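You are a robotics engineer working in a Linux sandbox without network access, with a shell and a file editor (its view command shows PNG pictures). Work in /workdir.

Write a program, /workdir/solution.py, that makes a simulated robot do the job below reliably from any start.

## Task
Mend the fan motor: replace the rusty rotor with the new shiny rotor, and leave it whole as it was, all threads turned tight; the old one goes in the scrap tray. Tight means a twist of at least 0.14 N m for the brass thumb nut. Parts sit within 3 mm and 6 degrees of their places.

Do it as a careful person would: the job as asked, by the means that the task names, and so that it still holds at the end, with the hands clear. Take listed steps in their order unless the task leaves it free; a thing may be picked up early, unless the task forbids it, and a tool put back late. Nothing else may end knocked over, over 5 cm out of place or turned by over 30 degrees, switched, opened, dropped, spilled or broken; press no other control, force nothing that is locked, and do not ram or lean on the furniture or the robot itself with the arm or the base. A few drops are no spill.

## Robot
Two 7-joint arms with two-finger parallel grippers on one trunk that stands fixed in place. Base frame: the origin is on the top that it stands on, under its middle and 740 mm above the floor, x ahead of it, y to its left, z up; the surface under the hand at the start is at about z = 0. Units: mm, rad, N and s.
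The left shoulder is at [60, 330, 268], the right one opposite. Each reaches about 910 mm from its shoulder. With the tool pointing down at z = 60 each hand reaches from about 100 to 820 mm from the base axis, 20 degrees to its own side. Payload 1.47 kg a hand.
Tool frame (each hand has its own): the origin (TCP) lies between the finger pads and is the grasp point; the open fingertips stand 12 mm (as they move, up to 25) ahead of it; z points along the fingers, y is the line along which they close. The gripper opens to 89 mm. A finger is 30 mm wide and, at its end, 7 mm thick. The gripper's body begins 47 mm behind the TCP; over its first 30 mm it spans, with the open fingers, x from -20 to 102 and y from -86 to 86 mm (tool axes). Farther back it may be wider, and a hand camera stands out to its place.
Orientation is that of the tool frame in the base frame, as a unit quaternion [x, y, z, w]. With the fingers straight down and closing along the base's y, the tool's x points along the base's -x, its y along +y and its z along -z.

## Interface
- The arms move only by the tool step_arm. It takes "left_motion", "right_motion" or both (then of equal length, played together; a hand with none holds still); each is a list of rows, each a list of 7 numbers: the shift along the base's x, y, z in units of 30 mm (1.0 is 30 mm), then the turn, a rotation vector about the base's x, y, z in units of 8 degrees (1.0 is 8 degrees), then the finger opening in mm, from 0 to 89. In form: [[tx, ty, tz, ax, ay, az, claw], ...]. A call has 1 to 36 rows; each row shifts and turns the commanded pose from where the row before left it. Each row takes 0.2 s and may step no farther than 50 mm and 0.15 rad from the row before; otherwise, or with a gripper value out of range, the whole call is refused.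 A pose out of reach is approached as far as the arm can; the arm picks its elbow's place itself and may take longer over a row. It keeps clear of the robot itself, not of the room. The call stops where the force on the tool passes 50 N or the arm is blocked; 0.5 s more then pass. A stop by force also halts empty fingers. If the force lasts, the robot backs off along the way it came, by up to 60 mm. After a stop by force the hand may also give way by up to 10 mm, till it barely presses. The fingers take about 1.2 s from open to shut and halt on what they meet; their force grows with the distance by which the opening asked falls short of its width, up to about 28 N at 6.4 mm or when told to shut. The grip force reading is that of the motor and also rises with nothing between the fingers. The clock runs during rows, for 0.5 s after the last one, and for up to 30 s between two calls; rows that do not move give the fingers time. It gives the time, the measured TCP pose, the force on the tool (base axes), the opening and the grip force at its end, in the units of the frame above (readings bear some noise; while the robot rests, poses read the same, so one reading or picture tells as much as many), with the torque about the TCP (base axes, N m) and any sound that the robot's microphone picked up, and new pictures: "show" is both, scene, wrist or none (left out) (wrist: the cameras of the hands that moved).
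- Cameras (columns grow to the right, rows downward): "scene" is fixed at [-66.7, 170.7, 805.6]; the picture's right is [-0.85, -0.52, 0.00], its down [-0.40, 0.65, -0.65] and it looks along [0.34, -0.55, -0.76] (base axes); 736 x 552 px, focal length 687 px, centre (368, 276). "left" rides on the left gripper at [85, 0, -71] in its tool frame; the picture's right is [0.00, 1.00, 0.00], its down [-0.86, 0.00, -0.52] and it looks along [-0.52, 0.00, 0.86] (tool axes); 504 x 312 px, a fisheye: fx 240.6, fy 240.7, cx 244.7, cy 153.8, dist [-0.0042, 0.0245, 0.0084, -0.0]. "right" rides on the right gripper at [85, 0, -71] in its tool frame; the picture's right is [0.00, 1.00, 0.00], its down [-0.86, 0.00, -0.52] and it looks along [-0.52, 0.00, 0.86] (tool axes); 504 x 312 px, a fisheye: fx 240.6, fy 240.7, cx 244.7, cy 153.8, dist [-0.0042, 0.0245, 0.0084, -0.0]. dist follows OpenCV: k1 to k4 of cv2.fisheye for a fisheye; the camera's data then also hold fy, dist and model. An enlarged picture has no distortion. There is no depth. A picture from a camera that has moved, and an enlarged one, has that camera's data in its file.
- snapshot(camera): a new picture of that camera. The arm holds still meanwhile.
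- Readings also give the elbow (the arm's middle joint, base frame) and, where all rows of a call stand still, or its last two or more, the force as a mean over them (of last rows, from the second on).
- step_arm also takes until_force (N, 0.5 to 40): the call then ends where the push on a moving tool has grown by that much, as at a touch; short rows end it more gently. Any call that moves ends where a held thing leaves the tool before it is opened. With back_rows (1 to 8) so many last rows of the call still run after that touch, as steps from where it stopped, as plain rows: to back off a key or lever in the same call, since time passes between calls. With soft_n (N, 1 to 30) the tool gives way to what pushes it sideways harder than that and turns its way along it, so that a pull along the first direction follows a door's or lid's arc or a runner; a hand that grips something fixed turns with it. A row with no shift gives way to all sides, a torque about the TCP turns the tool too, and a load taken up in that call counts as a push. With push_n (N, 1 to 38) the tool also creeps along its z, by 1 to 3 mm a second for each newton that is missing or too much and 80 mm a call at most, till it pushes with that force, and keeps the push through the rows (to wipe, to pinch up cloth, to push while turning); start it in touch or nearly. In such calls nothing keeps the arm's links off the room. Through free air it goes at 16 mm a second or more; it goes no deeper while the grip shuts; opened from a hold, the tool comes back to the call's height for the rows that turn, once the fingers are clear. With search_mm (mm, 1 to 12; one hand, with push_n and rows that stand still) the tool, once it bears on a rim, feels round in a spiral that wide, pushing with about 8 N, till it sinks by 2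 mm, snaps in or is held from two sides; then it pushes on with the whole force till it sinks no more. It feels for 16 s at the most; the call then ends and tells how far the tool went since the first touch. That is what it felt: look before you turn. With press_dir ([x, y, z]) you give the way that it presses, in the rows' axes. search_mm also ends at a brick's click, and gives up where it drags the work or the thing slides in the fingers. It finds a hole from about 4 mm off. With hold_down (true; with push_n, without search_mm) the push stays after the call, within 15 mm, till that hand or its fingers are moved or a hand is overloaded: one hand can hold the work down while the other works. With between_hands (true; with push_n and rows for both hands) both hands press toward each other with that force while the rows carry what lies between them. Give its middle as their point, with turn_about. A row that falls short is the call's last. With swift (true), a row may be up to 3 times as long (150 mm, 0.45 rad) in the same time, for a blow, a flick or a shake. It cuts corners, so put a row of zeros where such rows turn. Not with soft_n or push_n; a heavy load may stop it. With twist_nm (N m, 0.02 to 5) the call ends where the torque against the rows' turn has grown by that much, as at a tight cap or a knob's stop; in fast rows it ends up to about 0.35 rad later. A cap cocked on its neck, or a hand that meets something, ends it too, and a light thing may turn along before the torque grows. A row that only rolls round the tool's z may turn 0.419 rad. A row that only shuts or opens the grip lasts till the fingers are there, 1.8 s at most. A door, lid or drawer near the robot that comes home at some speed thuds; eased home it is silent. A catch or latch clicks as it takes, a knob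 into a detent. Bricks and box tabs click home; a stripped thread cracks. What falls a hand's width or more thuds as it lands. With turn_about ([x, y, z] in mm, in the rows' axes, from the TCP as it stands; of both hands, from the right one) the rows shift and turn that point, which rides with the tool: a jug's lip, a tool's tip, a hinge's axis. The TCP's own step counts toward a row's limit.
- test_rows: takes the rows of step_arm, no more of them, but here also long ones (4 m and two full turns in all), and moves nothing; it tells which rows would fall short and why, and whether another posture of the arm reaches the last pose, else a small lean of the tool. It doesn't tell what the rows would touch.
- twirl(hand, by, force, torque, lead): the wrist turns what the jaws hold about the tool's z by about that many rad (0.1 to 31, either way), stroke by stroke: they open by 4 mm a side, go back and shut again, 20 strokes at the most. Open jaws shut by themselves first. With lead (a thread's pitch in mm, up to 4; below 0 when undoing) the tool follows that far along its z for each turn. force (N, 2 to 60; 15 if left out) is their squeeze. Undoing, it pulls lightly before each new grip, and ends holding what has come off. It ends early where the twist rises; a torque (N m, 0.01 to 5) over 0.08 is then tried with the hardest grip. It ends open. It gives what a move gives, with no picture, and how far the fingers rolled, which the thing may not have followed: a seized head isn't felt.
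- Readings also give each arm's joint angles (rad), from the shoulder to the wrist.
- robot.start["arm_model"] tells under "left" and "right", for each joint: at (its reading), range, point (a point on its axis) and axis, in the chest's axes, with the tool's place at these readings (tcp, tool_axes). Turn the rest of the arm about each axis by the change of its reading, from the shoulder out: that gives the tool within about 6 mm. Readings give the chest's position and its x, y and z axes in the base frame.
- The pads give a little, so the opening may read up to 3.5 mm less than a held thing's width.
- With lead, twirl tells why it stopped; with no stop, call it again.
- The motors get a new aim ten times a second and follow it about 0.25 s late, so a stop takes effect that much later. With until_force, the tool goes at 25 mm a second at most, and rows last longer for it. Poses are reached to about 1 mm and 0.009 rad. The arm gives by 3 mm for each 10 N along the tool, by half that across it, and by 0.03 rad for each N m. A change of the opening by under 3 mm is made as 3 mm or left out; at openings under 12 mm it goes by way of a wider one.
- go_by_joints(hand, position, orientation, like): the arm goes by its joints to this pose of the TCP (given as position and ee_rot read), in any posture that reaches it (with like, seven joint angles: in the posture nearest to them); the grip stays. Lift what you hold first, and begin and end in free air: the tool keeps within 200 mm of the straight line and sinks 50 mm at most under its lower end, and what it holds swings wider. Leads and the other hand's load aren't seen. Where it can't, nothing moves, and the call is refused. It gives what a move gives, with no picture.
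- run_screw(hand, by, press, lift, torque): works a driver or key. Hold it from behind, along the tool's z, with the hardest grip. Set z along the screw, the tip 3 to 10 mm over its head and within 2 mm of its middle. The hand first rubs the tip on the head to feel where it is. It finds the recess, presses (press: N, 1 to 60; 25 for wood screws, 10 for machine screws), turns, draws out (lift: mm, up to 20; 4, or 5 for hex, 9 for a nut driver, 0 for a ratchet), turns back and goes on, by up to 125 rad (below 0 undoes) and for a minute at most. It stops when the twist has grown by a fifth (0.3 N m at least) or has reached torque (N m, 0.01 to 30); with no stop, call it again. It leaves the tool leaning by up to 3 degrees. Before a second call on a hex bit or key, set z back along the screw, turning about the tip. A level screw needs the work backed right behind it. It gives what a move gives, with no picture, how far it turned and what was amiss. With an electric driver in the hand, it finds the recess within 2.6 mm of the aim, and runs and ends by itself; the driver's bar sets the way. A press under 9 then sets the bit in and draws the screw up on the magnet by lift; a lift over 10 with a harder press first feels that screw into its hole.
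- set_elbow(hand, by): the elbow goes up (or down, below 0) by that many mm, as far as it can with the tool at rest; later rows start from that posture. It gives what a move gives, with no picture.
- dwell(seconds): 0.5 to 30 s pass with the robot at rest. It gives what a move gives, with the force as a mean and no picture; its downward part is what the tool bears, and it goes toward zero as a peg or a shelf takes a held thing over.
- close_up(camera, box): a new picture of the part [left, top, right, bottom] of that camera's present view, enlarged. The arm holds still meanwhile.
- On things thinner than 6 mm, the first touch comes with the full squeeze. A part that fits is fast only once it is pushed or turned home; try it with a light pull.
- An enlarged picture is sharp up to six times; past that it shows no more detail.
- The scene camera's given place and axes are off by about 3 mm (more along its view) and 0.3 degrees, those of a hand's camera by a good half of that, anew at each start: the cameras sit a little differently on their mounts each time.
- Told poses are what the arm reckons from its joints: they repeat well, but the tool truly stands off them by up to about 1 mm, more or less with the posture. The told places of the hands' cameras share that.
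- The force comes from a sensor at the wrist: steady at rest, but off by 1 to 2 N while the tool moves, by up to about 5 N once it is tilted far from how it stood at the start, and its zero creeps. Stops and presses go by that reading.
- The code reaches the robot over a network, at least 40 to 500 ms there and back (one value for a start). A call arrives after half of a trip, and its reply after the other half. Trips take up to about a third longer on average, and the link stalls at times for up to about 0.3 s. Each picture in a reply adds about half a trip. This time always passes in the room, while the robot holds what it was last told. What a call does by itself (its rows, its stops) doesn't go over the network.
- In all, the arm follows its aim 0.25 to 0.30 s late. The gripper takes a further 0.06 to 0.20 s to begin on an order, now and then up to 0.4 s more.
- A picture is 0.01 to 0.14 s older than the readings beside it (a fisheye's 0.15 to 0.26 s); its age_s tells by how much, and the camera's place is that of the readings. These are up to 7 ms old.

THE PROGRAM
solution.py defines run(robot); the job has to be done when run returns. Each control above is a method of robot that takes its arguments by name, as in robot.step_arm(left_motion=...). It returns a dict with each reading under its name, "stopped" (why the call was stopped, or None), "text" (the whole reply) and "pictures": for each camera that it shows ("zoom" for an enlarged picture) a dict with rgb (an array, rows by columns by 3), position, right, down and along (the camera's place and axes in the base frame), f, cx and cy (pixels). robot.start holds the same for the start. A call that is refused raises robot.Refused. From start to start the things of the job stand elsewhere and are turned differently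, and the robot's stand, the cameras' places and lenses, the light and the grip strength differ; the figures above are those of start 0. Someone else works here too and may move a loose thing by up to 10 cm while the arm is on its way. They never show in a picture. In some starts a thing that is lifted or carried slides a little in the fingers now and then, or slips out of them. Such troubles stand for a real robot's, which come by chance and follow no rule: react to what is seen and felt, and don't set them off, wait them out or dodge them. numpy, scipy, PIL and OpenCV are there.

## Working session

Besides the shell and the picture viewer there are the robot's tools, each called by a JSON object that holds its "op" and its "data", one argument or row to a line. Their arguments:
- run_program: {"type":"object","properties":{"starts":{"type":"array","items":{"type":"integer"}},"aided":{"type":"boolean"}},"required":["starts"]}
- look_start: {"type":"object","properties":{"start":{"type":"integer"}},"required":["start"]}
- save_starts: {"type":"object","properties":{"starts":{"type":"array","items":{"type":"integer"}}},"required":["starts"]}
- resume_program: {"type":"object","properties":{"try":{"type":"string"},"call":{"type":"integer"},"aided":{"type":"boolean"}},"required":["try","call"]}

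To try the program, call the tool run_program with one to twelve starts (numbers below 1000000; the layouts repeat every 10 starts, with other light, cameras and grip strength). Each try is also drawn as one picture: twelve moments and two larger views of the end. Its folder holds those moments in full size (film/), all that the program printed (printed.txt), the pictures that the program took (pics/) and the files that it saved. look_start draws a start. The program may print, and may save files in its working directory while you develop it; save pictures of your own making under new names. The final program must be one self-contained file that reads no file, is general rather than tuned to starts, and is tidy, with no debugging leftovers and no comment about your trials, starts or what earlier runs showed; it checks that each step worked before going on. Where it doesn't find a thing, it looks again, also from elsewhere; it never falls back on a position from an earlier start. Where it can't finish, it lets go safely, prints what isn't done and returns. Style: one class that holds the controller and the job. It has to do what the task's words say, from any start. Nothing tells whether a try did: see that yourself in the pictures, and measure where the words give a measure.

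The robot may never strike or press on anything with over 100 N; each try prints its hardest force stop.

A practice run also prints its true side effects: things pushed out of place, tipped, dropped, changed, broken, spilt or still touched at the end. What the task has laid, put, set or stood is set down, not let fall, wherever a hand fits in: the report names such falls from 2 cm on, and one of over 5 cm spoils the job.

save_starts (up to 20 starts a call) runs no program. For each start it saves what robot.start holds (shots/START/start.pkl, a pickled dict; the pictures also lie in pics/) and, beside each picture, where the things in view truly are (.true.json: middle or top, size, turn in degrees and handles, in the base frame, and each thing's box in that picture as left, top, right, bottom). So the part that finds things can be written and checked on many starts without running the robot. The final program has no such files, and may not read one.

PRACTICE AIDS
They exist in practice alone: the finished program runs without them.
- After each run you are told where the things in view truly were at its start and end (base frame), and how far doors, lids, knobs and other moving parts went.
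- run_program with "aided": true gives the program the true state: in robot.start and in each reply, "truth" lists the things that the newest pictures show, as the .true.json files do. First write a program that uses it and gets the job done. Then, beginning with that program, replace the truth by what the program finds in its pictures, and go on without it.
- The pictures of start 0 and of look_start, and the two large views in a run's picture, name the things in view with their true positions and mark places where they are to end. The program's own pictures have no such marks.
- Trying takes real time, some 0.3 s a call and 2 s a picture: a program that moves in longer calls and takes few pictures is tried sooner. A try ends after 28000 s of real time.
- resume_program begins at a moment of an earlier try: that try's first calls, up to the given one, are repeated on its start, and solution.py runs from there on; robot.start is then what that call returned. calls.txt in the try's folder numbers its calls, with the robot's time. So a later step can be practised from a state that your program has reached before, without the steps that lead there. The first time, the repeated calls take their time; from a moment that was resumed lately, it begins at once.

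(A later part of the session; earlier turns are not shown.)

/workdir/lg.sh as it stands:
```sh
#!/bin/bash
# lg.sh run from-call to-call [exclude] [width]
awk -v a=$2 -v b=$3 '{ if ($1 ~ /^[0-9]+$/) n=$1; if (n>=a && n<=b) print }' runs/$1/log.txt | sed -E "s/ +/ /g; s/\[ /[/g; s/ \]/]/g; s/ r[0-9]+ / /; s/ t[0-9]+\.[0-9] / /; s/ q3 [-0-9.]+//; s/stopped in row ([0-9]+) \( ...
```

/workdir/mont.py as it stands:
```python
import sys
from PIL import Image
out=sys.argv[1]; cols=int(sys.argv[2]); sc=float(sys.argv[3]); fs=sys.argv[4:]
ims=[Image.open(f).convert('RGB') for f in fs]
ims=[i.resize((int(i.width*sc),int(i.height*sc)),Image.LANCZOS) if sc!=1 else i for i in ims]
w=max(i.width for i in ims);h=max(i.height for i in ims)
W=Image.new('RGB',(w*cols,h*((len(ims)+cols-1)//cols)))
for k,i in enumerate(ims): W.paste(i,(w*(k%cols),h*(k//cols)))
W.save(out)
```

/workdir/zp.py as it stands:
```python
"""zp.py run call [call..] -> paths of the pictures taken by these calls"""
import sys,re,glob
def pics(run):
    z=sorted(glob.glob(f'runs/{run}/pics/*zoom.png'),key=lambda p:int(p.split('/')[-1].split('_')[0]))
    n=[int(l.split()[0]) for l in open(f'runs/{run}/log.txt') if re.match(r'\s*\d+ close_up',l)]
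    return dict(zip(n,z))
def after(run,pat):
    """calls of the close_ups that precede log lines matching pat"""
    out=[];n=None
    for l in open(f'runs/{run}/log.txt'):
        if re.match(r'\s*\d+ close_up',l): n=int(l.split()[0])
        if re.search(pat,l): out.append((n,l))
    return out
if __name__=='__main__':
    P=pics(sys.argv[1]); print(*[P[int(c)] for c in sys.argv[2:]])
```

{"op": "run_program", "data": {
  "starts": [134,135,136,137,138,139,140,141,142,143,144,145],
  "aided": true
}}

```text
start 134: the program ran to its end; ended at 336 s after 234 calls; force stops 0; side effects: none; picture: runs/038_start134/film.png
truly, at the start (base frame, mm): fan motor body middle [219.0, 93.0, 63.0], turned -84.0 degrees; shiny rotor middle [286.0, 328.0, 75.0], turned -94.0 degrees; motor end cover middle [219.0, 93.0, 111.0], turned -84.0 degrees; brass thumb nut middle [214.0, 141.0, 122.0], turned -84.0 degrees; brass thumb nut middle [225.0, 45.0, 122.0], turned -84.0 degrees; rusty rotor middle [219.0, 93.0, 103.0], turned -84.0 degrees; scrap tray top [186.0, -169.0, 4.0], turned -93.0 degrees; fan motor leaflet middle [451.0, 85.0, 133.0], turned -94.0 degrees; scrap tray middle [186.0, -169.0, 16.0], turned -93.0 degrees; motor parts rest middle [235.0, 387.0, 15.0], turned -94.0 degrees; blue work t-shirt middle [518.0, 467.0, 43.0], its own corners (two of the hem, then the upper outer ends) [[629.0, 387.0, 2.0], [525.0, 468.0, 1.0], [562.0, 594.0, 1.0], [516.0, 355.0, 1.0]], the middle of its top edge [405.0, 511.0, 4.0], 14% lying open
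truly, at the end (base frame, mm): fan motor body middle [219.0, 93.0, 63.0], turned -83.0 degrees; shiny rotor middle [286.0, 328.0, 75.0], turned -94.0 degrees; nylon spacer middle [142.0, 384.0, 18.0], turned -145.0 degrees; motor end cover middle [280.0, 579.0, 21.0], turned 21.0 degrees; brass thumb nut middle [351.0, 660.0, 8.0], turned -46.0 degrees; brass thumb nut middle [290.0, 690.0, 8.0], turned -36.0 degrees; rusty rotor middle [219.0, 93.0, 103.0], turned -83.0 degrees; scrap tray top [186.0, -169.0, 4.0], turned -93.0 degrees; fan motor leaflet middle [451.0, 85.0, 133.0], turned -94.0 degrees; scrap tray middle [186.0, -169.0, 16.0], turned -93.0 degrees; motor parts rest middle [235.0, 387.0, 15.0], turned -94.0 degrees
the spacer slipped out of the fingers
Stopped: the spacer cannot be picked up. Not done: take off the spacer, scrap the rusty rotor, fit the shiny rotor, fit the spacer, fit the cover, screw on the second nut, screw on the first nut
calls 233 t 335.5 real 830

start 135: the program ran to its end; ended at 819 s after 490 calls; force stops 0; side effects: none; picture: runs/038_start135/film.png
truly, at the start (base frame, mm): fan motor body middle [210.0, -261.0, 63.0], turned -92.0 degrees; shiny rotor middle [257.0, -70.0, 75.0], turned -70.0 degrees; motor end cover middle [210.0, -261.0, 111.0], turned -92.0 degrees; brass thumb nut middle [212.0, -213.0, 122.0], turned -92.0 degrees; brass thumb nut middle [209.0, -309.0, 122.0], turned -92.0 degrees; rusty rotor middle [210.0, -261.0, 103.0], turned -92.0 degrees; scrap tray top [253.0, -564.0, 4.0], turned -86.0 degrees; fan motor leaflet middle [485.0, -229.0, 133.0], turned -87.0 degrees; blue work t-shirt middle [443.0, 166.0, 43.0], its own corners (two of the hem,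 then the upper outer ends) [[568.0, 113.0, 2.0], [449.0, 169.0, 1.0], [458.0, 300.0, 1.0], [466.0, 56.0, 1.0]], the middle of its top edge [323.0, 185.0, 4.0], 14% lying open; scrap tray middle [253.0, -564.0, 16.0], turned -86.0 degrees; motor parts rest middle [186.0, -37.0, 15.0], turned -70.0 degrees
truly, at the end (base frame, mm): fan motor body middle [210.0, -261.0, 63.0], turned -91.0 degrees; shiny rotor middle [210.0, -261.0, 103.0], turned -100.0 degrees; motor end cover middle [210.0, -261.0, 111.0], turned -91.0 degrees; brass thumb nut middle [211.0, -213.0, 123.0], turned -164.0 degrees; brass thumb nut middle [208.0, -309.0, 123.0], turned -176.0 degrees; rusty rotor middle [214.0, -643.0, 31.0], turned -43.0 degrees; scrap tray top [249.0, -569.0, 4.0], turned -86.0 degrees; motor parts rest middle [186.0, -37.0, 15.0], turned -70.0 degrees; fan motor leaflet middle [485.0, -229.0, 133.0], turned -87.0 degrees; blue work t-shirt middle [443.0, 166.0, 43.0], its own corners (two of the hem, then the upper outer ends) [[568.0, 113.0, 2.0], [449.0, 169.0, 1.0], [458.0, 300.0, 1.0], [466.0, 56.0, 1.0]], the middle of its top edge [323.0, 185.0, 4.0], 14% lying open
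the rusty rotor slipped out of the fingers
calls 490 t 819.4 real 1901

start 136: the program ran to its end; ended at 825 s after 398 calls; force stops 0; side effects: none; picture: runs/038_start136/film.png
truly, at the start (base frame, mm): fan motor body middle [252.0, -264.0, 63.0], turned -78.0 degrees; shiny rotor middle [240.0, -85.0, 75.0], turned -90.0 degrees; motor end cover middle [252.0, -264.0, 111.0], turned -78.0 degrees; brass thumb nut middle [242.0, -217.0, 122.0], turned -78.0 degrees; brass thumb nut middle [262.0, -311.0, 122.0], turned -78.0 degrees; rusty rotor middle [252.0, -264.0, 103.0], turned -78.0 degrees; scrap tray top [281.0, -554.0, 4.0], turned -91.0 degrees; fan motor leaflet middle [456.0, -293.0, 133.0], turned -88.0 degrees; blue work t-shirt middle [462.0, 152.0, 43.0], its own corners (two of the hem, then the upper outer ends) [[586.0, 96.0, 2.0], [468.0, 155.0, 1.0], [480.0, 285.0, 1.0], [482.0, 42.0, 1.0]], the middle of its top edge [343.0, 174.0, 4.0], 14% lying open; scrap tray middle [281.0, -554.0, 16.0], turned -91.0 degrees; motor parts rest middle [185.0, -30.0, 15.0], turned -90.0 degrees
truly, at the end (base frame, mm): fan motor body middle [252.0, -264.0, 63.0], turned -79.0 degrees; shiny rotor middle [252.0, -263.0, 103.0], turned -125.0 degrees; motor end cover middle [252.0, -264.0, 111.0], turned -79.0 degrees; brass thumb nut middle [243.0, -216.0, 123.0], turned -165.0 degrees; brass thumb nut middle [262.0, -311.0, 123.0], turned -163.0 degrees; rusty rotor middle [282.0, -540.0, 26.0], turned 179.0 degrees; scrap tray top [281.0, -554.0, 4.0], turned -91.0 degrees; fan motor leaflet middle [456.0, -293.0, 133.0], turned -88.0 degrees; motor parts rest middle [185.0, -30.0, 15.0], turned -90.0 degrees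; blue work t-shirt middle [462.0, 152.0, 43.0], its own corners (two of the hem, then the upper outer ends) [[586.0, 96.0, 2.0], [468.0, 155.0, 1.0], [480.0, 285.0, 1.0], [482.0, 42.0, 1.0]], the middle of its top edge [343.0, 174.0, 4.0], 14% lying open; scrap tray middle [281.0, -554.0, 16.0], turned -91.0 degrees
calls 398 t 824.7 real 2002

start 137: the program ran to its end; ended at 845 s after 369 calls; force stops 0; side effects: none; picture: runs/038_start137/film.png
truly, at the start (base frame, mm): fan motor body middle [205.0, -322.0, 63.0], turned -78.0 degrees; shiny rotor middle [229.0, -110.0, 75.0], turned -87.0 degrees; motor end cover middle [205.0, -322.0, 111.0], turned -78.0 degrees; brass thumb nut middle [194.0, -275.0, 122.0], turned -78.0 degrees; brass thumb nut middle [215.0, -368.0, 122.0], turned -78.0 degrees; rusty rotor middle [205.0, -322.0, 103.0], turned -78.0 degrees; scrap tray top [202.0, -551.0, 4.0], turned -66.0 degrees; scrap tray middle [202.0, -551.0, 16.0], turned -66.0 degrees; blue work t-shirt middle [473.0, 119.0, 43.0], its own corners (two of the hem, then the upper outer ends) [[592.0, 53.0, 2.0], [479.0, 121.0, 1.0], [501.0, 250.0, 1.0], [484.0, 7.0, 1.0]], the middle of its top edge [355.0, 150.0, 4.0], 14% lying open; motor parts rest middle [171.0, -57.0, 15.0], turned -87.0 degrees; fan motor leaflet middle [470.0, -298.0, 133.0], turned -73.0 degrees
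truly, at the end (base frame, mm): fan motor body middle [205.0, -322.0, 63.0], turned -78.0 degrees; shiny rotor middle [205.0, -321.0, 103.0], turned -151.0 degrees; motor end cover middle [205.0, -322.0, 111.0], turned -77.0 degrees; brass thumb nut middle [194.0, -275.0, 123.0], turned -156.0 degrees; brass thumb nut middle [215.0, -368.0, 123.0], turned -155.0 degrees; rusty rotor middle [206.0, -561.0, 26.0], turned -156.0 degrees; scrap tray top [202.0, -551.0, 4.0], turned -66.0 degrees; fan motor leaflet middle [470.0, -298.0, 133.0], turned -73.0 degrees; motor parts rest middle [171.0, -57.0, 15.0], turned -87.0 degrees; scrap tray middle [202.0, -551.0, 16.0], turned -66.0 degrees; brown return box inner wall middle [101.0, -294.0, -148.0], turned to -0.0 degrees (shut 90.0, open 0.0); blue work t-shirt middle [473.0, 119.0, 43.0], its own corners (two of the hem, then the upper outer ends) [[592.0, 53.0, 2.0], [479.0, 121.0, 1.0], [501.0, 250.0, 1.0], [484.0, 7.0, 1.0]], the middle of its top edge [355.0, 150.0, 4.0], 14% lying open
truly, parts that move: brown return box inner wall turns from 90 (shut) to 0 (open) degrees: -0 at the start, -0 to -0 on the way, -0 at the end
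calls 369 t 844.5 real 2054

start 138: the program ran to its end; ended at 755 s after 369 calls; force stops 0; side effects: none; picture: runs/038_start138/film.png
truly, at the start (base frame, mm): fan motor body middle [232.0, -304.0, 63.0], turned -104.0 degrees; shiny rotor middle [263.0, -70.0, 75.0], turned -77.0 degrees; motor end cover middle [232.0, -304.0, 111.0], turned -104.0 degrees; brass thumb nut middle [243.0, -257.0, 122.0], turned -104.0 degrees; brass thumb nut middle [220.0, -350.0, 122.0], turned -104.0 degrees; rusty rotor middle [232.0, -304.0, 103.0], turned -104.0 degrees; scrap tray top [231.0, -517.0, 4.0], turned -87.0 degrees; fan motor leaflet middle [470.0, -291.0, 133.0], turned -81.0 degrees; scrap tray middle [231.0, -517.0, 16.0], turned -87.0 degrees; blue work t-shirt middle [458.0, 139.0, 43.0], its own corners (two of the hem, then the upper outer ends) [[583.0, 84.0, 2.0], [464.0, 141.0, 1.0], [475.0, 272.0, 1.0], [480.0, 29.0, 1.0]], the middle of its top edge [338.0, 158.0, 4.0], 14% lying open; motor parts rest middle [197.0, -28.0, 15.0], turned -77.0 degrees
truly, at the end (base frame, mm): fan motor body middle [231.0, -304.0, 63.0], turned -104.0 degrees; shiny rotor middle [231.0, -304.0, 103.0], turned -137.0 degrees; motor end cover middle [231.0, -304.0, 111.0], turned -104.0 degrees; brass thumb nut middle [242.0, -257.0, 123.0], turned 178.0 degrees; brass thumb nut middle [219.0, -350.0, 123.0], turned 176.0 degrees; rusty rotor middle [230.0, -506.0, 26.0], turned -177.0 degrees; scrap tray top [231.0, -517.0, 4.0], turned -87.0 degrees; fan motor leaflet middle [470.0, -291.0, 133.0], turned -81.0 degrees; motor parts rest middle [197.0, -29.0, 15.0], turned -77.0 degrees; scrap tray middle [231.0, -517.0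, 16.0], turned -87.0 degrees; blue work t-shirt middle [458.0, 139.0, 43.0], its own corners (two of the hem, then the upper outer ends) [[583.0, 84.0, 2.0], [464.0, 141.0, 1.0], [475.0, 272.0, 1.0], [480.0, 29.0, 1.0]], the middle of its top edge [338.0, 158.0, 4.0], 14% lying open
calls 369 t 754.8 real 1829

start 139: the program ran to its end; ended at 737 s after 383 calls; force stops 0; side effects: none; picture: runs/038_start139/film.png
truly, at the start (base frame, mm): fan motor body middle [226.0, 43.0, 63.0], turned -112.0 degrees; shiny rotor middle [277.0, 247.0, 75.0], turned -92.0 degrees; motor end cover middle [226.0, 43.0, 111.0], turned -112.0 degrees; brass thumb nut middle [245.0, 88.0, 122.0], turned -112.0 degrees; brass thumb nut middle [208.0, -1.0, 122.0], turned -112.0 degrees; rusty rotor middle [226.0, 43.0, 103.0], turned -112.0 degrees; scrap tray top [169.0, -186.0, 4.0], turned -90.0 degrees; fan motor leaflet middle [459.0, 43.0, 133.0], turned -99.0 degrees; motor parts rest middle [224.0, 305.0, 15.0], turned -92.0 degrees
truly, at the end (base frame, mm): fan motor body middle [226.0, 43.0, 63.0], turned -113.0 degrees; shiny rotor middle [226.0, 43.0, 103.0], turned -86.0 degrees; motor end cover middle [226.0, 43.0, 111.0], turned -113.0 degrees; brass thumb nut middle [244.0, 88.0, 123.0], turned 173.0 degrees; brass thumb nut middle [207.0, -1.0, 123.0], turned 168.0 degrees; rusty rotor middle [168.0, -172.0, 26.0], turned 180.0 degrees; scrap tray top [169.0, -186.0, 4.0], turned -90.0 degrees; fan motor leaflet middle [459.0, 43.0, 133.0], turned -99.0 degrees; motor parts rest middle [224.0, 305.0, 15.0], turned -92.0 degrees; scrap tray middle [169.0, -186.0, 16.0], turned -90.0 degrees
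calls 380 t 736.9 real 1756

start 140: the program ran to its end; ended at 648 s after 371 calls; force stops 0; side effects: none; picture: runs/038_start140/film.png
truly, at the start (base frame, mm): fan motor body middle [207.0, -288.0, 63.0], turned -92.0 degrees; shiny rotor middle [272.0, -86.0, 75.0], turned -88.0 degrees; motor end cover middle [207.0, -288.0, 111.0], turned -92.0 degrees; brass thumb nut middle [209.0, -241.0, 122.0], turned -92.0 degrees; brass thumb nut middle [206.0, -336.0, 122.0], turned -92.0 degrees; rusty rotor middle [207.0, -288.0, 103.0], turned -92.0 degrees; scrap tray top [231.0, -563.0, 4.0], turned -109.0 degrees; scrap tray middle [231.0, -563.0, 16.0], turned -109.0 degrees; motor parts rest middle [215.0, -34.0, 15.0], turned -88.0 degrees; fan motor leaflet middle [473.0, -287.0, 133.0], turned -84.0 degrees; blue work t-shirt middle [464.0, 145.0, 43.0], its own corners (two of the hem, then the upper outer ends) [[587.0, 86.0, 2.0], [471.0, 148.0, 1.0], [486.0, 278.0, 1.0], [481.0, 35.0, 1.0]], the middle of its top edge [345.0, 170.0, 4.0], 14% lying open
truly, at the end (base frame, mm): fan motor body middle [207.0, -290.0, 63.0], turned -90.0 degrees; shiny rotor middle [207.0, -290.0, 103.0], turned 133.0 degrees; motor end cover middle [207.0, -290.0, 111.0], turned -90.0 degrees; brass thumb nut middle [207.0, -242.0, 123.0], turned -169.0 degrees; brass thumb nut middle [206.0, -338.0, 123.0], turned -173.0 degrees; rusty rotor middle [237.0, -549.0, 26.0], turned 161.0 degrees; scrap tray top [231.0, -563.0, 4.0], turned -109.0 degrees; fan motor leaflet middle [473.0, -287.0, 133.0], turned -84.0 degrees; motor parts rest middle [215.0, -34.0, 15.0], turned -88.0 degrees; scrap tray middle [231.0, -563.0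, 16.0], turned -109.0 degrees; blue work t-shirt middle [464.0, 145.0, 43.0], its own corners (two of the hem, then the upper outer ends) [[587.0, 86.0, 2.0], [471.0, 148.0, 1.0], [486.0, 278.0, 1.0], [481.0, 35.0, 1.0]], the middle of its top edge [345.0, 170.0, 4.0], 14% lying open
calls 371 t 647.7 real 1662

start 141: the program ran to its end; ended at 800 s after 376 calls; force stops 0; side effects: none; picture: runs/038_start141/film.png
truly, at the start (base frame, mm): fan motor body middle [189.0, -61.0, 63.0], turned -91.0 degrees; shiny rotor middle [203.0, 101.0, 75.0], turned -85.0 degrees; motor end cover middle [189.0, -61.0, 111.0], turned -91.0 degrees; brass thumb nut middle [191.0, -13.0, 122.0], turned -91.0 degrees; brass thumb nut middle [188.0, -109.0, 122.0], turned -91.0 degrees; rusty rotor middle [189.0, -61.0, 103.0], turned -91.0 degrees; scrap tray top [250.0, -376.0, 4.0], turned -84.0 degrees; fan motor leaflet middle [422.0, -18.0, 133.0], turned -80.0 degrees; scrap tray middle [250.0, -376.0, 16.0], turned -84.0 degrees
truly, at the end (base frame, mm): fan motor body middle [189.0, -61.0, 63.0], turned -92.0 degrees; shiny rotor middle [189.0, -61.0, 103.0], turned -108.0 degrees; motor end cover middle [189.0, -61.0, 111.0], turned -92.0 degrees; brass thumb nut middle [190.0, -13.0, 123.0], turned -171.0 degrees; brass thumb nut middle [188.0, -109.0, 123.0], turned 132.0 degrees; rusty rotor middle [252.0, -363.0, 26.0], turned -172.0 degrees; scrap tray top [250.0, -376.0, 4.0], turned -84.0 degrees; fan motor leaflet middle [422.0, -18.0, 133.0], turned -80.0 degrees; motor parts rest middle [143.0, 150.0, 15.0], turned -85.0 degrees; blue work t-shirt middle [436.0, 358.0, 43.0], its own corners (two of the hem, then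 the upper outer ends) [[560.0, 302.0, 2.0], [442.0, 360.0, 1.0], [454.0, 491.0, 1.0], [456.0, 247.0, 1.0]], the middle of its top edge [316.0, 379.0, 4.0], 14% lying open
calls 376 t 799.7 real 1952

start 142: the program ran to its end; ended at 678 s after 373 calls; force stops 0; side effects: none; picture: runs/038_start142/film.png
truly, at the start (base frame, mm): fan motor body middle [261.0, -281.0, 63.0], turned -86.0 degrees; shiny rotor middle [268.0, -54.0, 75.0], turned -76.0 degrees; motor end cover middle [261.0, -281.0, 111.0], turned -86.0 degrees; brass thumb nut middle [258.0, -234.0, 122.0], turned -86.0 degrees; brass thumb nut middle [265.0, -329.0, 122.0], turned -86.0 degrees; rusty rotor middle [261.0, -281.0, 103.0], turned -86.0 degrees; scrap tray top [269.0, -518.0, 4.0], turned -81.0 degrees; fan motor leaflet middle [465.0, -229.0, 133.0], turned -82.0 degrees; blue work t-shirt middle [457.0, 137.0, 43.0], its own corners (two of the hem, then the upper outer ends) [[582.0, 83.0, 2.0], [463.0, 140.0, 1.0], [474.0, 271.0, 1.0], [478.0, 27.0, 1.0]], the middle of its top edge [338.0, 157.0, 4.0], 14% lying open; scrap tray middle [269.0, -518.0, 16.0], turned -81.0 degrees; motor parts rest middle [201.0, -15.0, 15.0], turned -76.0 degrees
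truly, at the end (base frame, mm): fan motor body middle [261.0, -281.0, 63.0], turned -85.0 degrees; shiny rotor middle [261.0, -281.0, 103.0], turned 124.0 degrees; motor end cover middle [261.0, -281.0, 111.0], turned -86.0 degrees; brass thumb nut middle [257.0, -233.0, 123.0], turned -120.0 degrees; brass thumb nut middle [265.0, -329.0, 123.0], turned -173.0 degrees; rusty rotor middle [266.0, -504.0, 26.0], turned -170.0 degrees; scrap tray top [269.0, -518.0, 4.0], turned -81.0 degrees; fan motor leaflet middle [465.0, -229.0, 133.0], turned -82.0 degrees; motor parts rest middle [201.0, -15.0, 15.0], turned -76.0 degrees; scrap tray middle [269.0, -518.0, 16.0], turned -81.0 degrees; blue work t-shirt middle [457.0, 137.0, 43.0], its own corners (two of the hem, then the upper outer ends) [[582.0, 83.0, 2.0], [463.0, 140.0, 1.0], [474.0, 271.0, 1.0], [478.0, 27.0, 1.0]], the middle of its top edge [338.0, 157.0, 4.0], 14% lying open
calls 373 t 677.6 real 1681

start 143: the program ran to its end; ended at 693 s after 373 calls; force stops 0; side effects: none; picture: runs/038_start143/film.png
truly, at the start (base frame, mm): fan motor body middle [185.0, -146.0, 63.0], turned -70.0 degrees; shiny rotor middle [251.0, 100.0, 75.0], turned -87.0 degrees; motor end cover middle [185.0, -146.0, 111.0], turned -70.0 degrees; brass thumb nut middle [168.0, -101.0, 122.0], turned -70.0 degrees; brass thumb nut middle [201.0, -191.0, 122.0], turned -70.0 degrees; rusty rotor middle [185.0, -146.0, 103.0], turned -70.0 degrees; scrap tray top [192.0, -399.0, 4.0], turned -89.0 degrees; fan motor leaflet middle [430.0, -140.0, 133.0], turned -96.0 degrees; motor parts rest middle [192.0, 152.0, 15.0], turned -87.0 degrees
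truly, at the end (base frame, mm): fan motor body middle [184.0, -146.0, 63.0], turned -70.0 degrees; shiny rotor middle [185.0, -146.0, 103.0], turned -97.0 degrees; motor end cover middle [185.0, -146.0, 111.0], turned -70.0 degrees; brass thumb nut middle [168.0, -101.0, 123.0], turned -147.0 degrees; brass thumb nut middle [201.0, -191.0, 123.0], turned -164.0 degrees; rusty rotor middle [195.0, -413.0, 26.0], turned -179.0 degrees; scrap tray top [192.0, -399.0, 4.0], turned -89.0 degrees; fan motor leaflet middle [430.0, -140.0, 133.0], turned -96.0 degrees; motor parts rest middle [192.0, 152.0, 15.0], turned -87.0 degrees; scrap tray middle [192.0, -399.0, 16.0], turned -89.0 degrees; blue work t-shirt middle [481.0, 287.0, 43.0], its own corners (two of the hem, then the upper outer ends) [[596.0, 214.0, 2.0], [487.0, 289.0, 1.0], [518.0, 417.0, 1.0], [485.0, 175.0, 1.0]], the middle of its top edge [366.0, 325.0, 4.0], 14% lying open
calls 373 t 692.9 real 1709

start 144: the program ran to its end; ended at 865 s after 377 calls; force stops 0; side effects: none; picture: runs/038_start144/film.png
truly, at the start (base frame, mm): fan motor body middle [219.0, 93.0, 63.0], turned -84.0 degrees; shiny rotor middle [286.0, 328.0, 75.0], turned -94.0 degrees; motor end cover middle [219.0, 93.0, 111.0], turned -84.0 degrees; brass thumb nut middle [214.0, 141.0, 122.0], turned -84.0 degrees; brass thumb nut middle [225.0, 45.0, 122.0], turned -84.0 degrees; rusty rotor middle [219.0, 93.0, 103.0], turned -84.0 degrees; scrap tray top [186.0, -169.0, 4.0], turned -93.0 degrees; fan motor leaflet middle [451.0, 85.0, 133.0], turned -94.0 degrees; motor parts rest middle [235.0, 387.0, 15.0], turned -94.0 degrees; scrap tray middle [186.0, -169.0, 16.0], turned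 -93.0 degrees
truly, at the end (base frame, mm): fan motor body middle [218.0, 93.0, 63.0], turned -83.0 degrees; shiny rotor middle [219.0, 93.0, 103.0], turned 135.0 degrees; motor end cover middle [219.0, 94.0, 111.0], turned -83.0 degrees; brass thumb nut middle [212.0, 141.0, 123.0], turned -161.0 degrees; brass thumb nut middle [224.0, 46.0, 123.0], turned -170.0 degrees; rusty rotor middle [185.0, -156.0, 26.0], turned 176.0 degrees; scrap tray top [186.0, -169.0, 4.0], turned -93.0 degrees; fan motor leaflet middle [451.0, 85.0, 133.0], turned -94.0 degrees; motor parts rest middle [235.0, 387.0, 15.0], turned -94.0 degrees; scrap tray middle [186.0, -169.0, 16.0], turned -93.0 degrees
calls 375 t 864.6 real 1999

start 145: the program ran to its end; ended at 843 s after 419 calls; force stops 0; side effects: none; picture: runs/038_start145/film.png
truly, at the start (base frame, mm): fan motor body middle [210.0, -261.0, 63.0], turned -92.0 degrees; shiny rotor middle [257.0, -70.0, 75.0], turned -70.0 degrees; motor end cover middle [210.0, -261.0, 111.0], turned -92.0 degrees; brass thumb nut middle [212.0, -213.0, 122.0], turned -92.0 degrees; brass thumb nut middle [209.0, -309.0, 122.0], turned -92.0 degrees; rusty rotor middle [210.0, -261.0, 103.0], turned -92.0 degrees; scrap tray top [253.0, -564.0, 4.0], turned -86.0 degrees; fan motor leaflet middle [485.0, -229.0, 133.0], turned -87.0 degrees; blue work t-shirt middle [443.0, 166.0, 43.0], its own corners (two of the hem, then the upper outer ends) [[568.0, 113.0, 2.0], [449.0, 169.0, 1.0], [458.0, 300.0, 1.0], [466.0, 56.0, 1.0]], the middle of its top edge [323.0, 185.0, 4.0], 14% lying open; scrap tray middle [253.0, -564.0, 16.0], turned -86.0 degrees; motor parts rest middle [186.0, -37.0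, 15.0], turned -70.0 degrees
truly, at the end (base frame, mm): fan motor body middle [211.0, -261.0, 63.0], turned -93.0 degrees; shiny rotor middle [211.0, -261.0, 103.0], turned -101.0 degrees; motor end cover middle [211.0, -261.0, 111.0], turned -93.0 degrees; brass thumb nut middle [213.0, -213.0, 123.0], turned -166.0 degrees; brass thumb nut middle [208.0, -309.0, 123.0], turned -175.0 degrees; rusty rotor middle [253.0, -549.0, 26.0], turned -175.0 degrees; scrap tray top [253.0, -564.0, 4.0], turned -86.0 degrees; motor parts rest middle [186.0, -37.0, 15.0], turned -70.0 degrees; fan motor leaflet middle [485.0, -229.0, 133.0], turned -87.0 degrees; blue work t-shirt middle [443.0, 166.0, 43.0], its own corners (two of the hem, then the upper outer ends) [[568.0, 113.0, 2.0], [449.0, 169.0, 1.0], [458.0, 300.0, 1.0], [466.0, 56.0, 1.0]], the middle of its top edge [323.0, 185.0, 4.0], 14% lying open; scrap tray middle [253.0, -564.0, 16.0], turned -86.0 degrees
calls 419 t 842.5 real 2037
```

```bash
cd /workdir; for s in $(seq 134 145); do ./ev.sh 038_start$s | cut -c1-500; done
```

```text
038_start134 1:short | 135:SLIP  | 136:heard: thud | 140:sight-(spacer 12) | 141:sight_stray-() | 147:sight-(spacer 12) | 148:sight_stray-() | 154:sight-(spacer 12) | 155:sight_stray-() | 158:sight-(spacer 12) | 159:sight_stray-() | 162:sight-(spacer 12) | 163:sight_stray-() | 167:REFUSED | 170:sight-(spacer 12) | 171:sight_stray-() | 174:sight-(spacer 12) | 175:sight_stray-() | 178:sight-(spacer 12) | 179:sight_stray-() | 185:sight-(spacer 12) | 190:sight-(spacer 12) | 195:sight-(spacer 12) | 2
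038_start135 91:HOLD second nut [0.9, 0.1, 4.2] t0 | 148:heard: thud | 148:SLIP  | 153:sight-(rusty rotor 12) | 154:sight_stray-() | 162:sight-(rusty rotor 12) | 163:sight_stray-() | 169:sight-(rusty rotor 12) | 177:close_on-(rusty rotor) | 182:sight-(rusty rotor 12) | 190:close_on-(rusty rotor) | 195:sight-(rusty rotor 12) | 203:close_on-(rusty rotor) | 208:sight-(rusty rotor 12) | 216:close_on-(rusty rotor) | 221:sight-(rusty rotor 12) | 229:close_on-(rusty rotor) | 234:sight-(rusty rotor 12) 
038_start136 192:HOLD shiny rotor [-2.3, 0.6, -0.6] t0 | 208:sight-(spacer 5) | 212:sight-(spacer 12) | 213:sight_stray-() | 219:sight-(spacer 12) | 220:sight_stray-() | 269:spiral | 360:spiral
038_start137 269:spiral
038_start138 352:HOLD first nut [1.1, 0.7, -2.8] t0
038_start139 1:short | 3:short | 11:REFUSED | 156:REFUSED | 168:REFUSED
038_start140 186:HOLD shiny rotor [-1.6, 0.5, -2.6] t0 | 237:spiral
038_start141 98:HOLD second nut [2.4, 0.0, 0.6] t0
038_start142 267:spiral | 338:spiral
038_start143 2:short
038_start144 1:short | 155:REFUSED | 167:REFUSED | 276:spiral
038_start145 224:sight-(cover 5) | 228:sight-(cover 12) | 234:sight-(cover 12) | 260:spiral | 283:HOLD second nut [-3.4, 0.4, -2.4] t1 | 286:insert-(second nut [) | 290:insert-(second nut [) | 379:spiral
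```

```bash
cd /workdir && ./lg.sh 038_start134 133 137 '' 200; echo ...; ./lg.sh 038_start134 180 197 'fit arr\|search arr36' 200 | cut -c1-200; python mont.py tmp/m.png 3 1 $(python zp.py 038_start134 151 182 186)
```

```text
 133 test every row is in reach
 -> upright_grip => ([230. 680. 31.4] yaw49.1 28)
 -> choose_spot => ([230. 680. 31.4] yaw49.1 28)
 134 step3 [218.5 93.5 279.6] yaw-55.9/tilt0.1 F [0.1 0. -0.6] T [0.01 0.01 -0.01] op 15.6 27.7 
 T nylon spacer (219,93,257,-84,0)
 135 go_b [277.4 404.7 280.2] yaw19.2/tilt0.1 F [0.2 -0.3 -0.7] T [0.05 0.02 -0.01] op 12.8 1.0 
 T nylon spacer (270,402,44,-25,21)
== recover
 136 step2 [277.6 404.5 280.2] yaw18.9/tilt0.1 F [0.1 -0.2 -0.7] T [0.03 0.02 -0.01] op 28.0 0.0 heard: thud
 T nylon spacer (142,384,18,-145,180)
 137 step1 [277.6 404.5 280.2] yaw18.9/tilt0.1 F [0.2 -0.1 -0.5] T [0.03 0.02 -0.01] op 28.0 0.1 
== take_off spacer
== take_out spacer
== pick_up spacer
== locate spacer
...
 180 go_b [219.1 92.7 280.1] yaw-56.2/tilt0.1 F [0. 0. -0.7] T [0. 0. -0.01] op 28.0 0.1 
 182 close_up [125, 0, 364, 239]
 -> search arr32 [219.53 92.79 0.] 130 => ([217.53 58.79 0.] yaw0.0 0.92)
 183 go_b [217.3 58.3 279.7] yaw-59.8/tilt0.1 F [0.2 -0.1 -0.7] T [0.02 0.03 -0.01] op 28.0 0.0 
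== sight spacer 12
 185 close_up [203, 43, 287, 127]
 -> search arr36 [217.53 58.79 10.5] 12 => ([215.13 60.39 10.5] yaw0.0 0.48)
 -> fit arr36 [215.13 60.39 10.5] yaw0.0 => ([214.68 60.95 10.5] yaw0.0 [0.11 -0.54 0.89 -0. -0. -0.] 0.28)
 -> sight => False
== sight_stray spacer 22
 186 close_up [203, 41, 287, 125]
 -> best ([214.23 68.14 10.5] yaw0.0 0.72 90 0.15) {0: 0.49, 90: 0.72}
 -> sight_stray => True
 -> locate => True
== try_to_take spacer
== rescue spacer
== stray_grip spacer
 187 step1 [217.3 58.3 279.8] yaw-59.8/tilt0.1 F [0. -0.1 -0.8] T [0.02 0. 0.] op 28.0 0.1 
== locate spacer
 188 go_b [214.2 68.3 280.1] yaw-59.4/tilt0.1 F [0.1 0.1 -1.1] T [0. 0.01 -0.01] op 28.0 0.0 
== sight spacer 12
 190 close_up [203, 42, 287, 126]
 -> search arr36 [214.23 68.14 10.5] 12 => ([219.03 76.14 10.5] yaw0.2 0.46)
 -> fit arr36 [219.03 76.14 10.5] yaw0.2 => ([218.33 76.06 10.5] yaw0.2 [0.11 -0.54 0.89 -0. -0. -0.] 0.22)
 -> sight => False
== sight_stray spacer 22
 191 close_up [203, 41, 287, 125]
 -> best ([216.43 55.49 10.5] yaw0.0 0.69 90 0.50) {0: 0.46, 90: 0.69}
 -> sight_stray => True
 -> locate => True
== try_to_take spacer
== rescue spacer
== stray_grip spacer
 192 step1 [214.2 68.9 280.1] yaw-59.4/tilt0.1 F [-0.1 -0.1 -0.7] T [0.02 -0.02 -0.01] op 28.0 0.1 
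== locate spacer
 193 go_b [215.8 55.9 280.1] yaw-60.1/tilt0.1 F [0.1 -0.4 -0.3] T [0.05 0.01 -0.01] op 28.0 0.1 
== sight spacer 12
 195 close_up [203, 43, 287, 127]
 -> search arr36 [216.43 55.49 10.5] 12 => ([215.63 61.09 10.5] yaw0.5 0.46)
 -> fit arr36 [215.63 61.09 10.5] yaw0.5 => ([214.95 61.5 10.5] yaw0.5 [0.11 -0.54 0.89 -0. -0. -0.] 0.14)
 -> sight => False
== sight_stray spacer 22
 196 close_up [203, 41, 287, 125]
 -> best ([214.78 69.79 10.5] yaw0.0 0.73 90 -10.32) {0: 0.5, 90: 0.73}
 -> sight_stray => True
 -> locate => True
== try_to_take spacer
== rescue spacer
== stray_grip spacer
 197 step1 [216.2 55.4 279.7] yaw-60.1/tilt0.1 F [0. -0.2 -0.4] T [0.04 -0.01 -0.02] op 28.0 0.0 
== locate spacer
```

View /workdir/tmp/m.png

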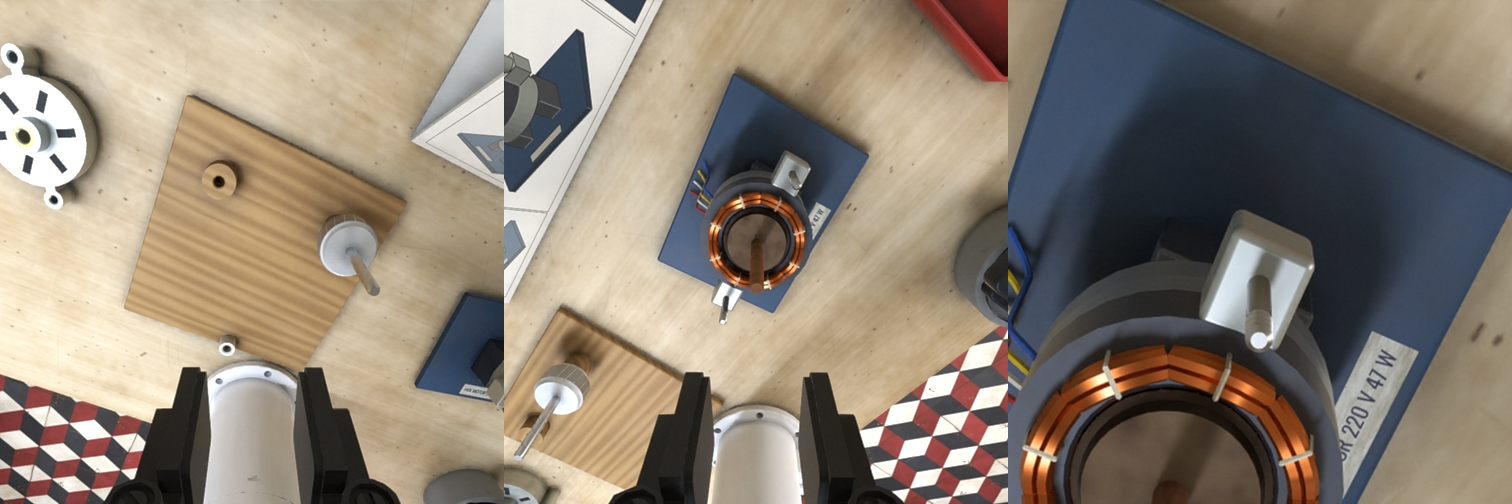

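```bash
cd /workdir && ./lg.sh 038_start135 147 150 '' 200; echo ...; ./lg.sh 038_start135 164 181 'fit arr\|search arr36' 200 | cut -c1-200; echo ...; ./lg.sh 038_start135 240 252 'fit arr\|search arr36' 200 | cut -c1-200
```

```text
 147 step2 [209.5 -259.5 281.] yaw24.7/tilt0.2 F [0.3 0.1 -2.9] T [-0.02 0.05 -0.01] op 7.7 27.6 
 T rusty rotor (209,-260,229,-91,0)
 148 go_b [278.9 -504.3 285.4] yaw-38.6/tilt0.5 F [0.4 0.1 -0.1] T [-0.01 0.05 0.] op 0.0 22.1 heard: thud | stopped (right hand): the held thing left the tool; the commanded pose is now the measured 
 T rusty rotor (188,-573,37,86,66)
 T scrap tray (249,-569,16,-86,0)
== recover
 149 step2 [278.5 -503.5 285.5] yaw-38.6/tilt0.5 F [0.4 0.3 0.] T [-0.05 0.06 0.] op 25.9 0.1 
 T rusty rotor (214,-643,31,-43,79)
 150 step1 [278.4 -503.4 285.4] yaw-38.5/tilt0.1 F [0.2 0.2 -0.2] T [-0.03 0.04 -0.01] op 25.9 0.0 
== scrap rusty rotor
== take_out rusty rotor
== locate rusty rotor
...
 164 go_b [279.4 -504.1 280.] yaw-38.5/tilt0.1 F [0.1 0.3 -0.5] T [-0.05 0.02 -0.01] op 25.9 0.0 
 166 close_up [123, 0, 367, 243]
 -> search arr48 [278.9 -504.3 5.] 130 => ([228.9 -626.8 5.] yaw-136.0 0.82)
 167 go_b [229.1 -626. 279.7] yaw-60.3/tilt0.1 F [0.1 0.2 -0.2] T [-0.03 0.02 0.] op 25.9 0.2 
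== sight rusty rotor 12
 169 close_up [204, 50, 288, 134]
 -> search arr40 [228.9 -626.8 4.] 12 => ([224.1 -634. 4.] yaw-136.0 0.50)
 -> fit arr40 [224.1 -634. 4.] yaw-136.0 => ([224.35 -634.56 4.] yaw-136.0 [-0.82 -0.11 -2.53 0. -0. 0.] 0.25)
 -> sight => False
== sight_stray rusty rotor 22
 170 close_up [155, 0, 336, 180]
 -> best ([230.81 -626.8 4.] yaw0.0 0.94 80 224.44) {80: 0.94, 90: 0.9}
 -> sight_stray => True
 -> locate => True
== try_to_take rusty rotor
== rescue_rotor rusty rotor
== stray_grip rusty rotor
 171 test every row is in reach
 -> stray_grip => ([190.12 -666.71 39.4] yaw-135.6 26)
== hover [190.12 -666.71 39.4] yaw-135.6 26
 172 go_b [190.3 -666.3 280.3] yaw-68.7/tilt0.1 F [-0.2 0.5 -0.4] T [-0.06 -0.02 0.] op 25.9 0.0 
 173 step3 [189.7 -666.6 279.6] yaw-135.8/tilt0.3 F [-0.1 0.4 0.] T [-0.05 -0.01 0.] op 25.9 0.1 
 174 step1 [189.8 -666.6 279.6] yaw-135.8/tilt0.3 F [0. 0.3 0.] T [-0.04 0. 0.] op 25.9 0.0 
 175 step5 [190.1 -667.1 84.1] yaw-135.8/tilt0.1 F [0. 0.1 -0.3] T [-0.01 0.01 0.] op 25.9 0.1 uf8 
== close_on rusty rotor ([190.12 -666.71 39.4] yaw-135.6 26)
 176 step1 [190. -667.1 84.1] yaw-135.8/tilt0.3 F [0.1 0.3 0.] T [-0.05 0.02 0.] op 25.9 0.1 
 177 step1 [190.1 -667.6 57.] yaw-135.8/tilt0.1 F [-0.1 0.2 0.5] T [-0.06 0.02 0.] op 25.9 0.0 uf4 TOUCH1
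 -> close_on => False
 178 step7 [189.9 -666.6 280.6] yaw-135.8/tilt0.1 F [-0.2 0.5 -0.5] T [-0.06 -0.03 0.] op 25.9 0.1 
 179 step1 [190. -666.9 280.8] yaw-135.8/tilt0.1 F [0.1 0.4 -0.3] T [-0.06 0.01 -0.01] op 25.9 0.1 
== locate rusty rotor
 180 go_b [231.4 -626.4 279.8] yaw-60.0 F [0.2 0.3 -0.2] T [-0.05 0.03 0.] op 25.9 0.2 
== sight rusty rotor 12
...
 240 step5 [227.8 -629.2 88.] yaw-135.3/tilt25.0 F [0.4 0. -0.4] T [0.02 0.03 0.02] op 58.9 0.1 uf8 
== close_on rusty rotor ([228.2 -629.39 43.36] yaw-135.3/tilt25.0 59.40)
 241 step1 [227.7 -629.3 88.3] yaw-135.3/tilt25.0 F [-0.1 -0.1 0.1] T [0. -0.01 0.] op 58.9 0.0 
 242 step2 [228.1 -630. 57.3] yaw-135.2/tilt24.9 F [-0.2 0.2 0.5] T [-0.04 0.01 -0.02] op 58.9 0.2 uf4 TOUCH2
 -> close_on => False
 243 step7 [227.9 -629.7 279.6] yaw-135.5/tilt24.9 F [0.3 0.2 -0.7] T [0.01 0.01 0.] op 58.9 0.2 
 244 step4 [228.3 -629.8 280.5] yaw-135.5/tilt0.3 F [0. 0.2 0.] T [-0.03 0. 0.] op 58.9 0.0 
== shows_in_tray rusty rotor
== visit_tray
 245 go_b [253.9 -557.2 279.7] yaw-49.3/tilt0.3 F [0.1 0. -0.2] T [0. 0.02 0.] op 58.9 0.1 
 247 close_up [158, 0, 332, 173]
 -> fit arr28 [254.14 -557.45 0.] yaw94.1 => ([248.05 -558.29 0.] yaw93.4 [-0.82 -0.11 -2.53 0. -0. 0.] 0.61)
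 248 close_up [175, 10, 322, 157]
 -> search arr22 [248.05 -558.29 0.] 80 => ([230.05 -626.29 0.] yaw40.0 0.66)
 -> shows_in_tray => True
== put_on shiny rotor
== pick_up shiny rotor
== locate shiny rotor
 249 go_b [289.2 -310.3 279.6] yaw5.0/tilt0.3 F [0.4 0.6 -0.1] T [-0.09 0.05 0.] op 58.9 0.0 
 250 go_b [255.6 -69.2 279.7] yaw53.2 F [0.2 0.2 0.] T [-0.03 0.03 0.01] op 58.9 0.1 
== sight shiny rotor 12
 252 close_up [203, 52, 287, 136]
 -> search arr40 [255.77 -69.44 12.] 12 => ([257.37 -68.64 12.] yaw0.0 0.93)
 -> fit arr40 [257.37 -68.64 12.] yaw0.0 => ([257.51 -68.79 12.] yaw0.0 [-0.82 -0.11 -2.53 0. -0. 0.] 0.70)
 -> sight => True
 -> locate => True
== try_to_take shiny rotor
== upright_grip shiny rotor [257.51 -68.79 12.] list8
```

```bash
cd /workdir && python mont.py tmp/m.png 3 1 $(python zp.py 038_start135 166 170 247); grep -n "stray_grip =>\|TOUCH" runs/038_start135/log.txt | awk -F: '$1>300 && $1<700' | cut -c1-150 | head -20
```

```text
388:      -> stray_grip => ([ 190.12 -666.71   39.4 ] yaw-135.6/tilt0.0 26)
416:      -> stray_grip => ([ 197.9  -659.39   43.36] yaw44.7/tilt25.0 26)
444:      -> stray_grip => ([ 225.84 -631.73   39.4 ] yaw-135.3/tilt0.0 59.40)
472:      -> stray_grip => ([ 235.79 -621.87   39.4 ] yaw44.7/tilt0.0 59.40)
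500:      -> stray_grip => ([ 200.26 -657.06   39.4 ] yaw44.7/tilt0.0 26)
528:      -> stray_grip => ([ 228.2  -629.39   43.36] yaw-135.3/tilt25.0 59.40)
```

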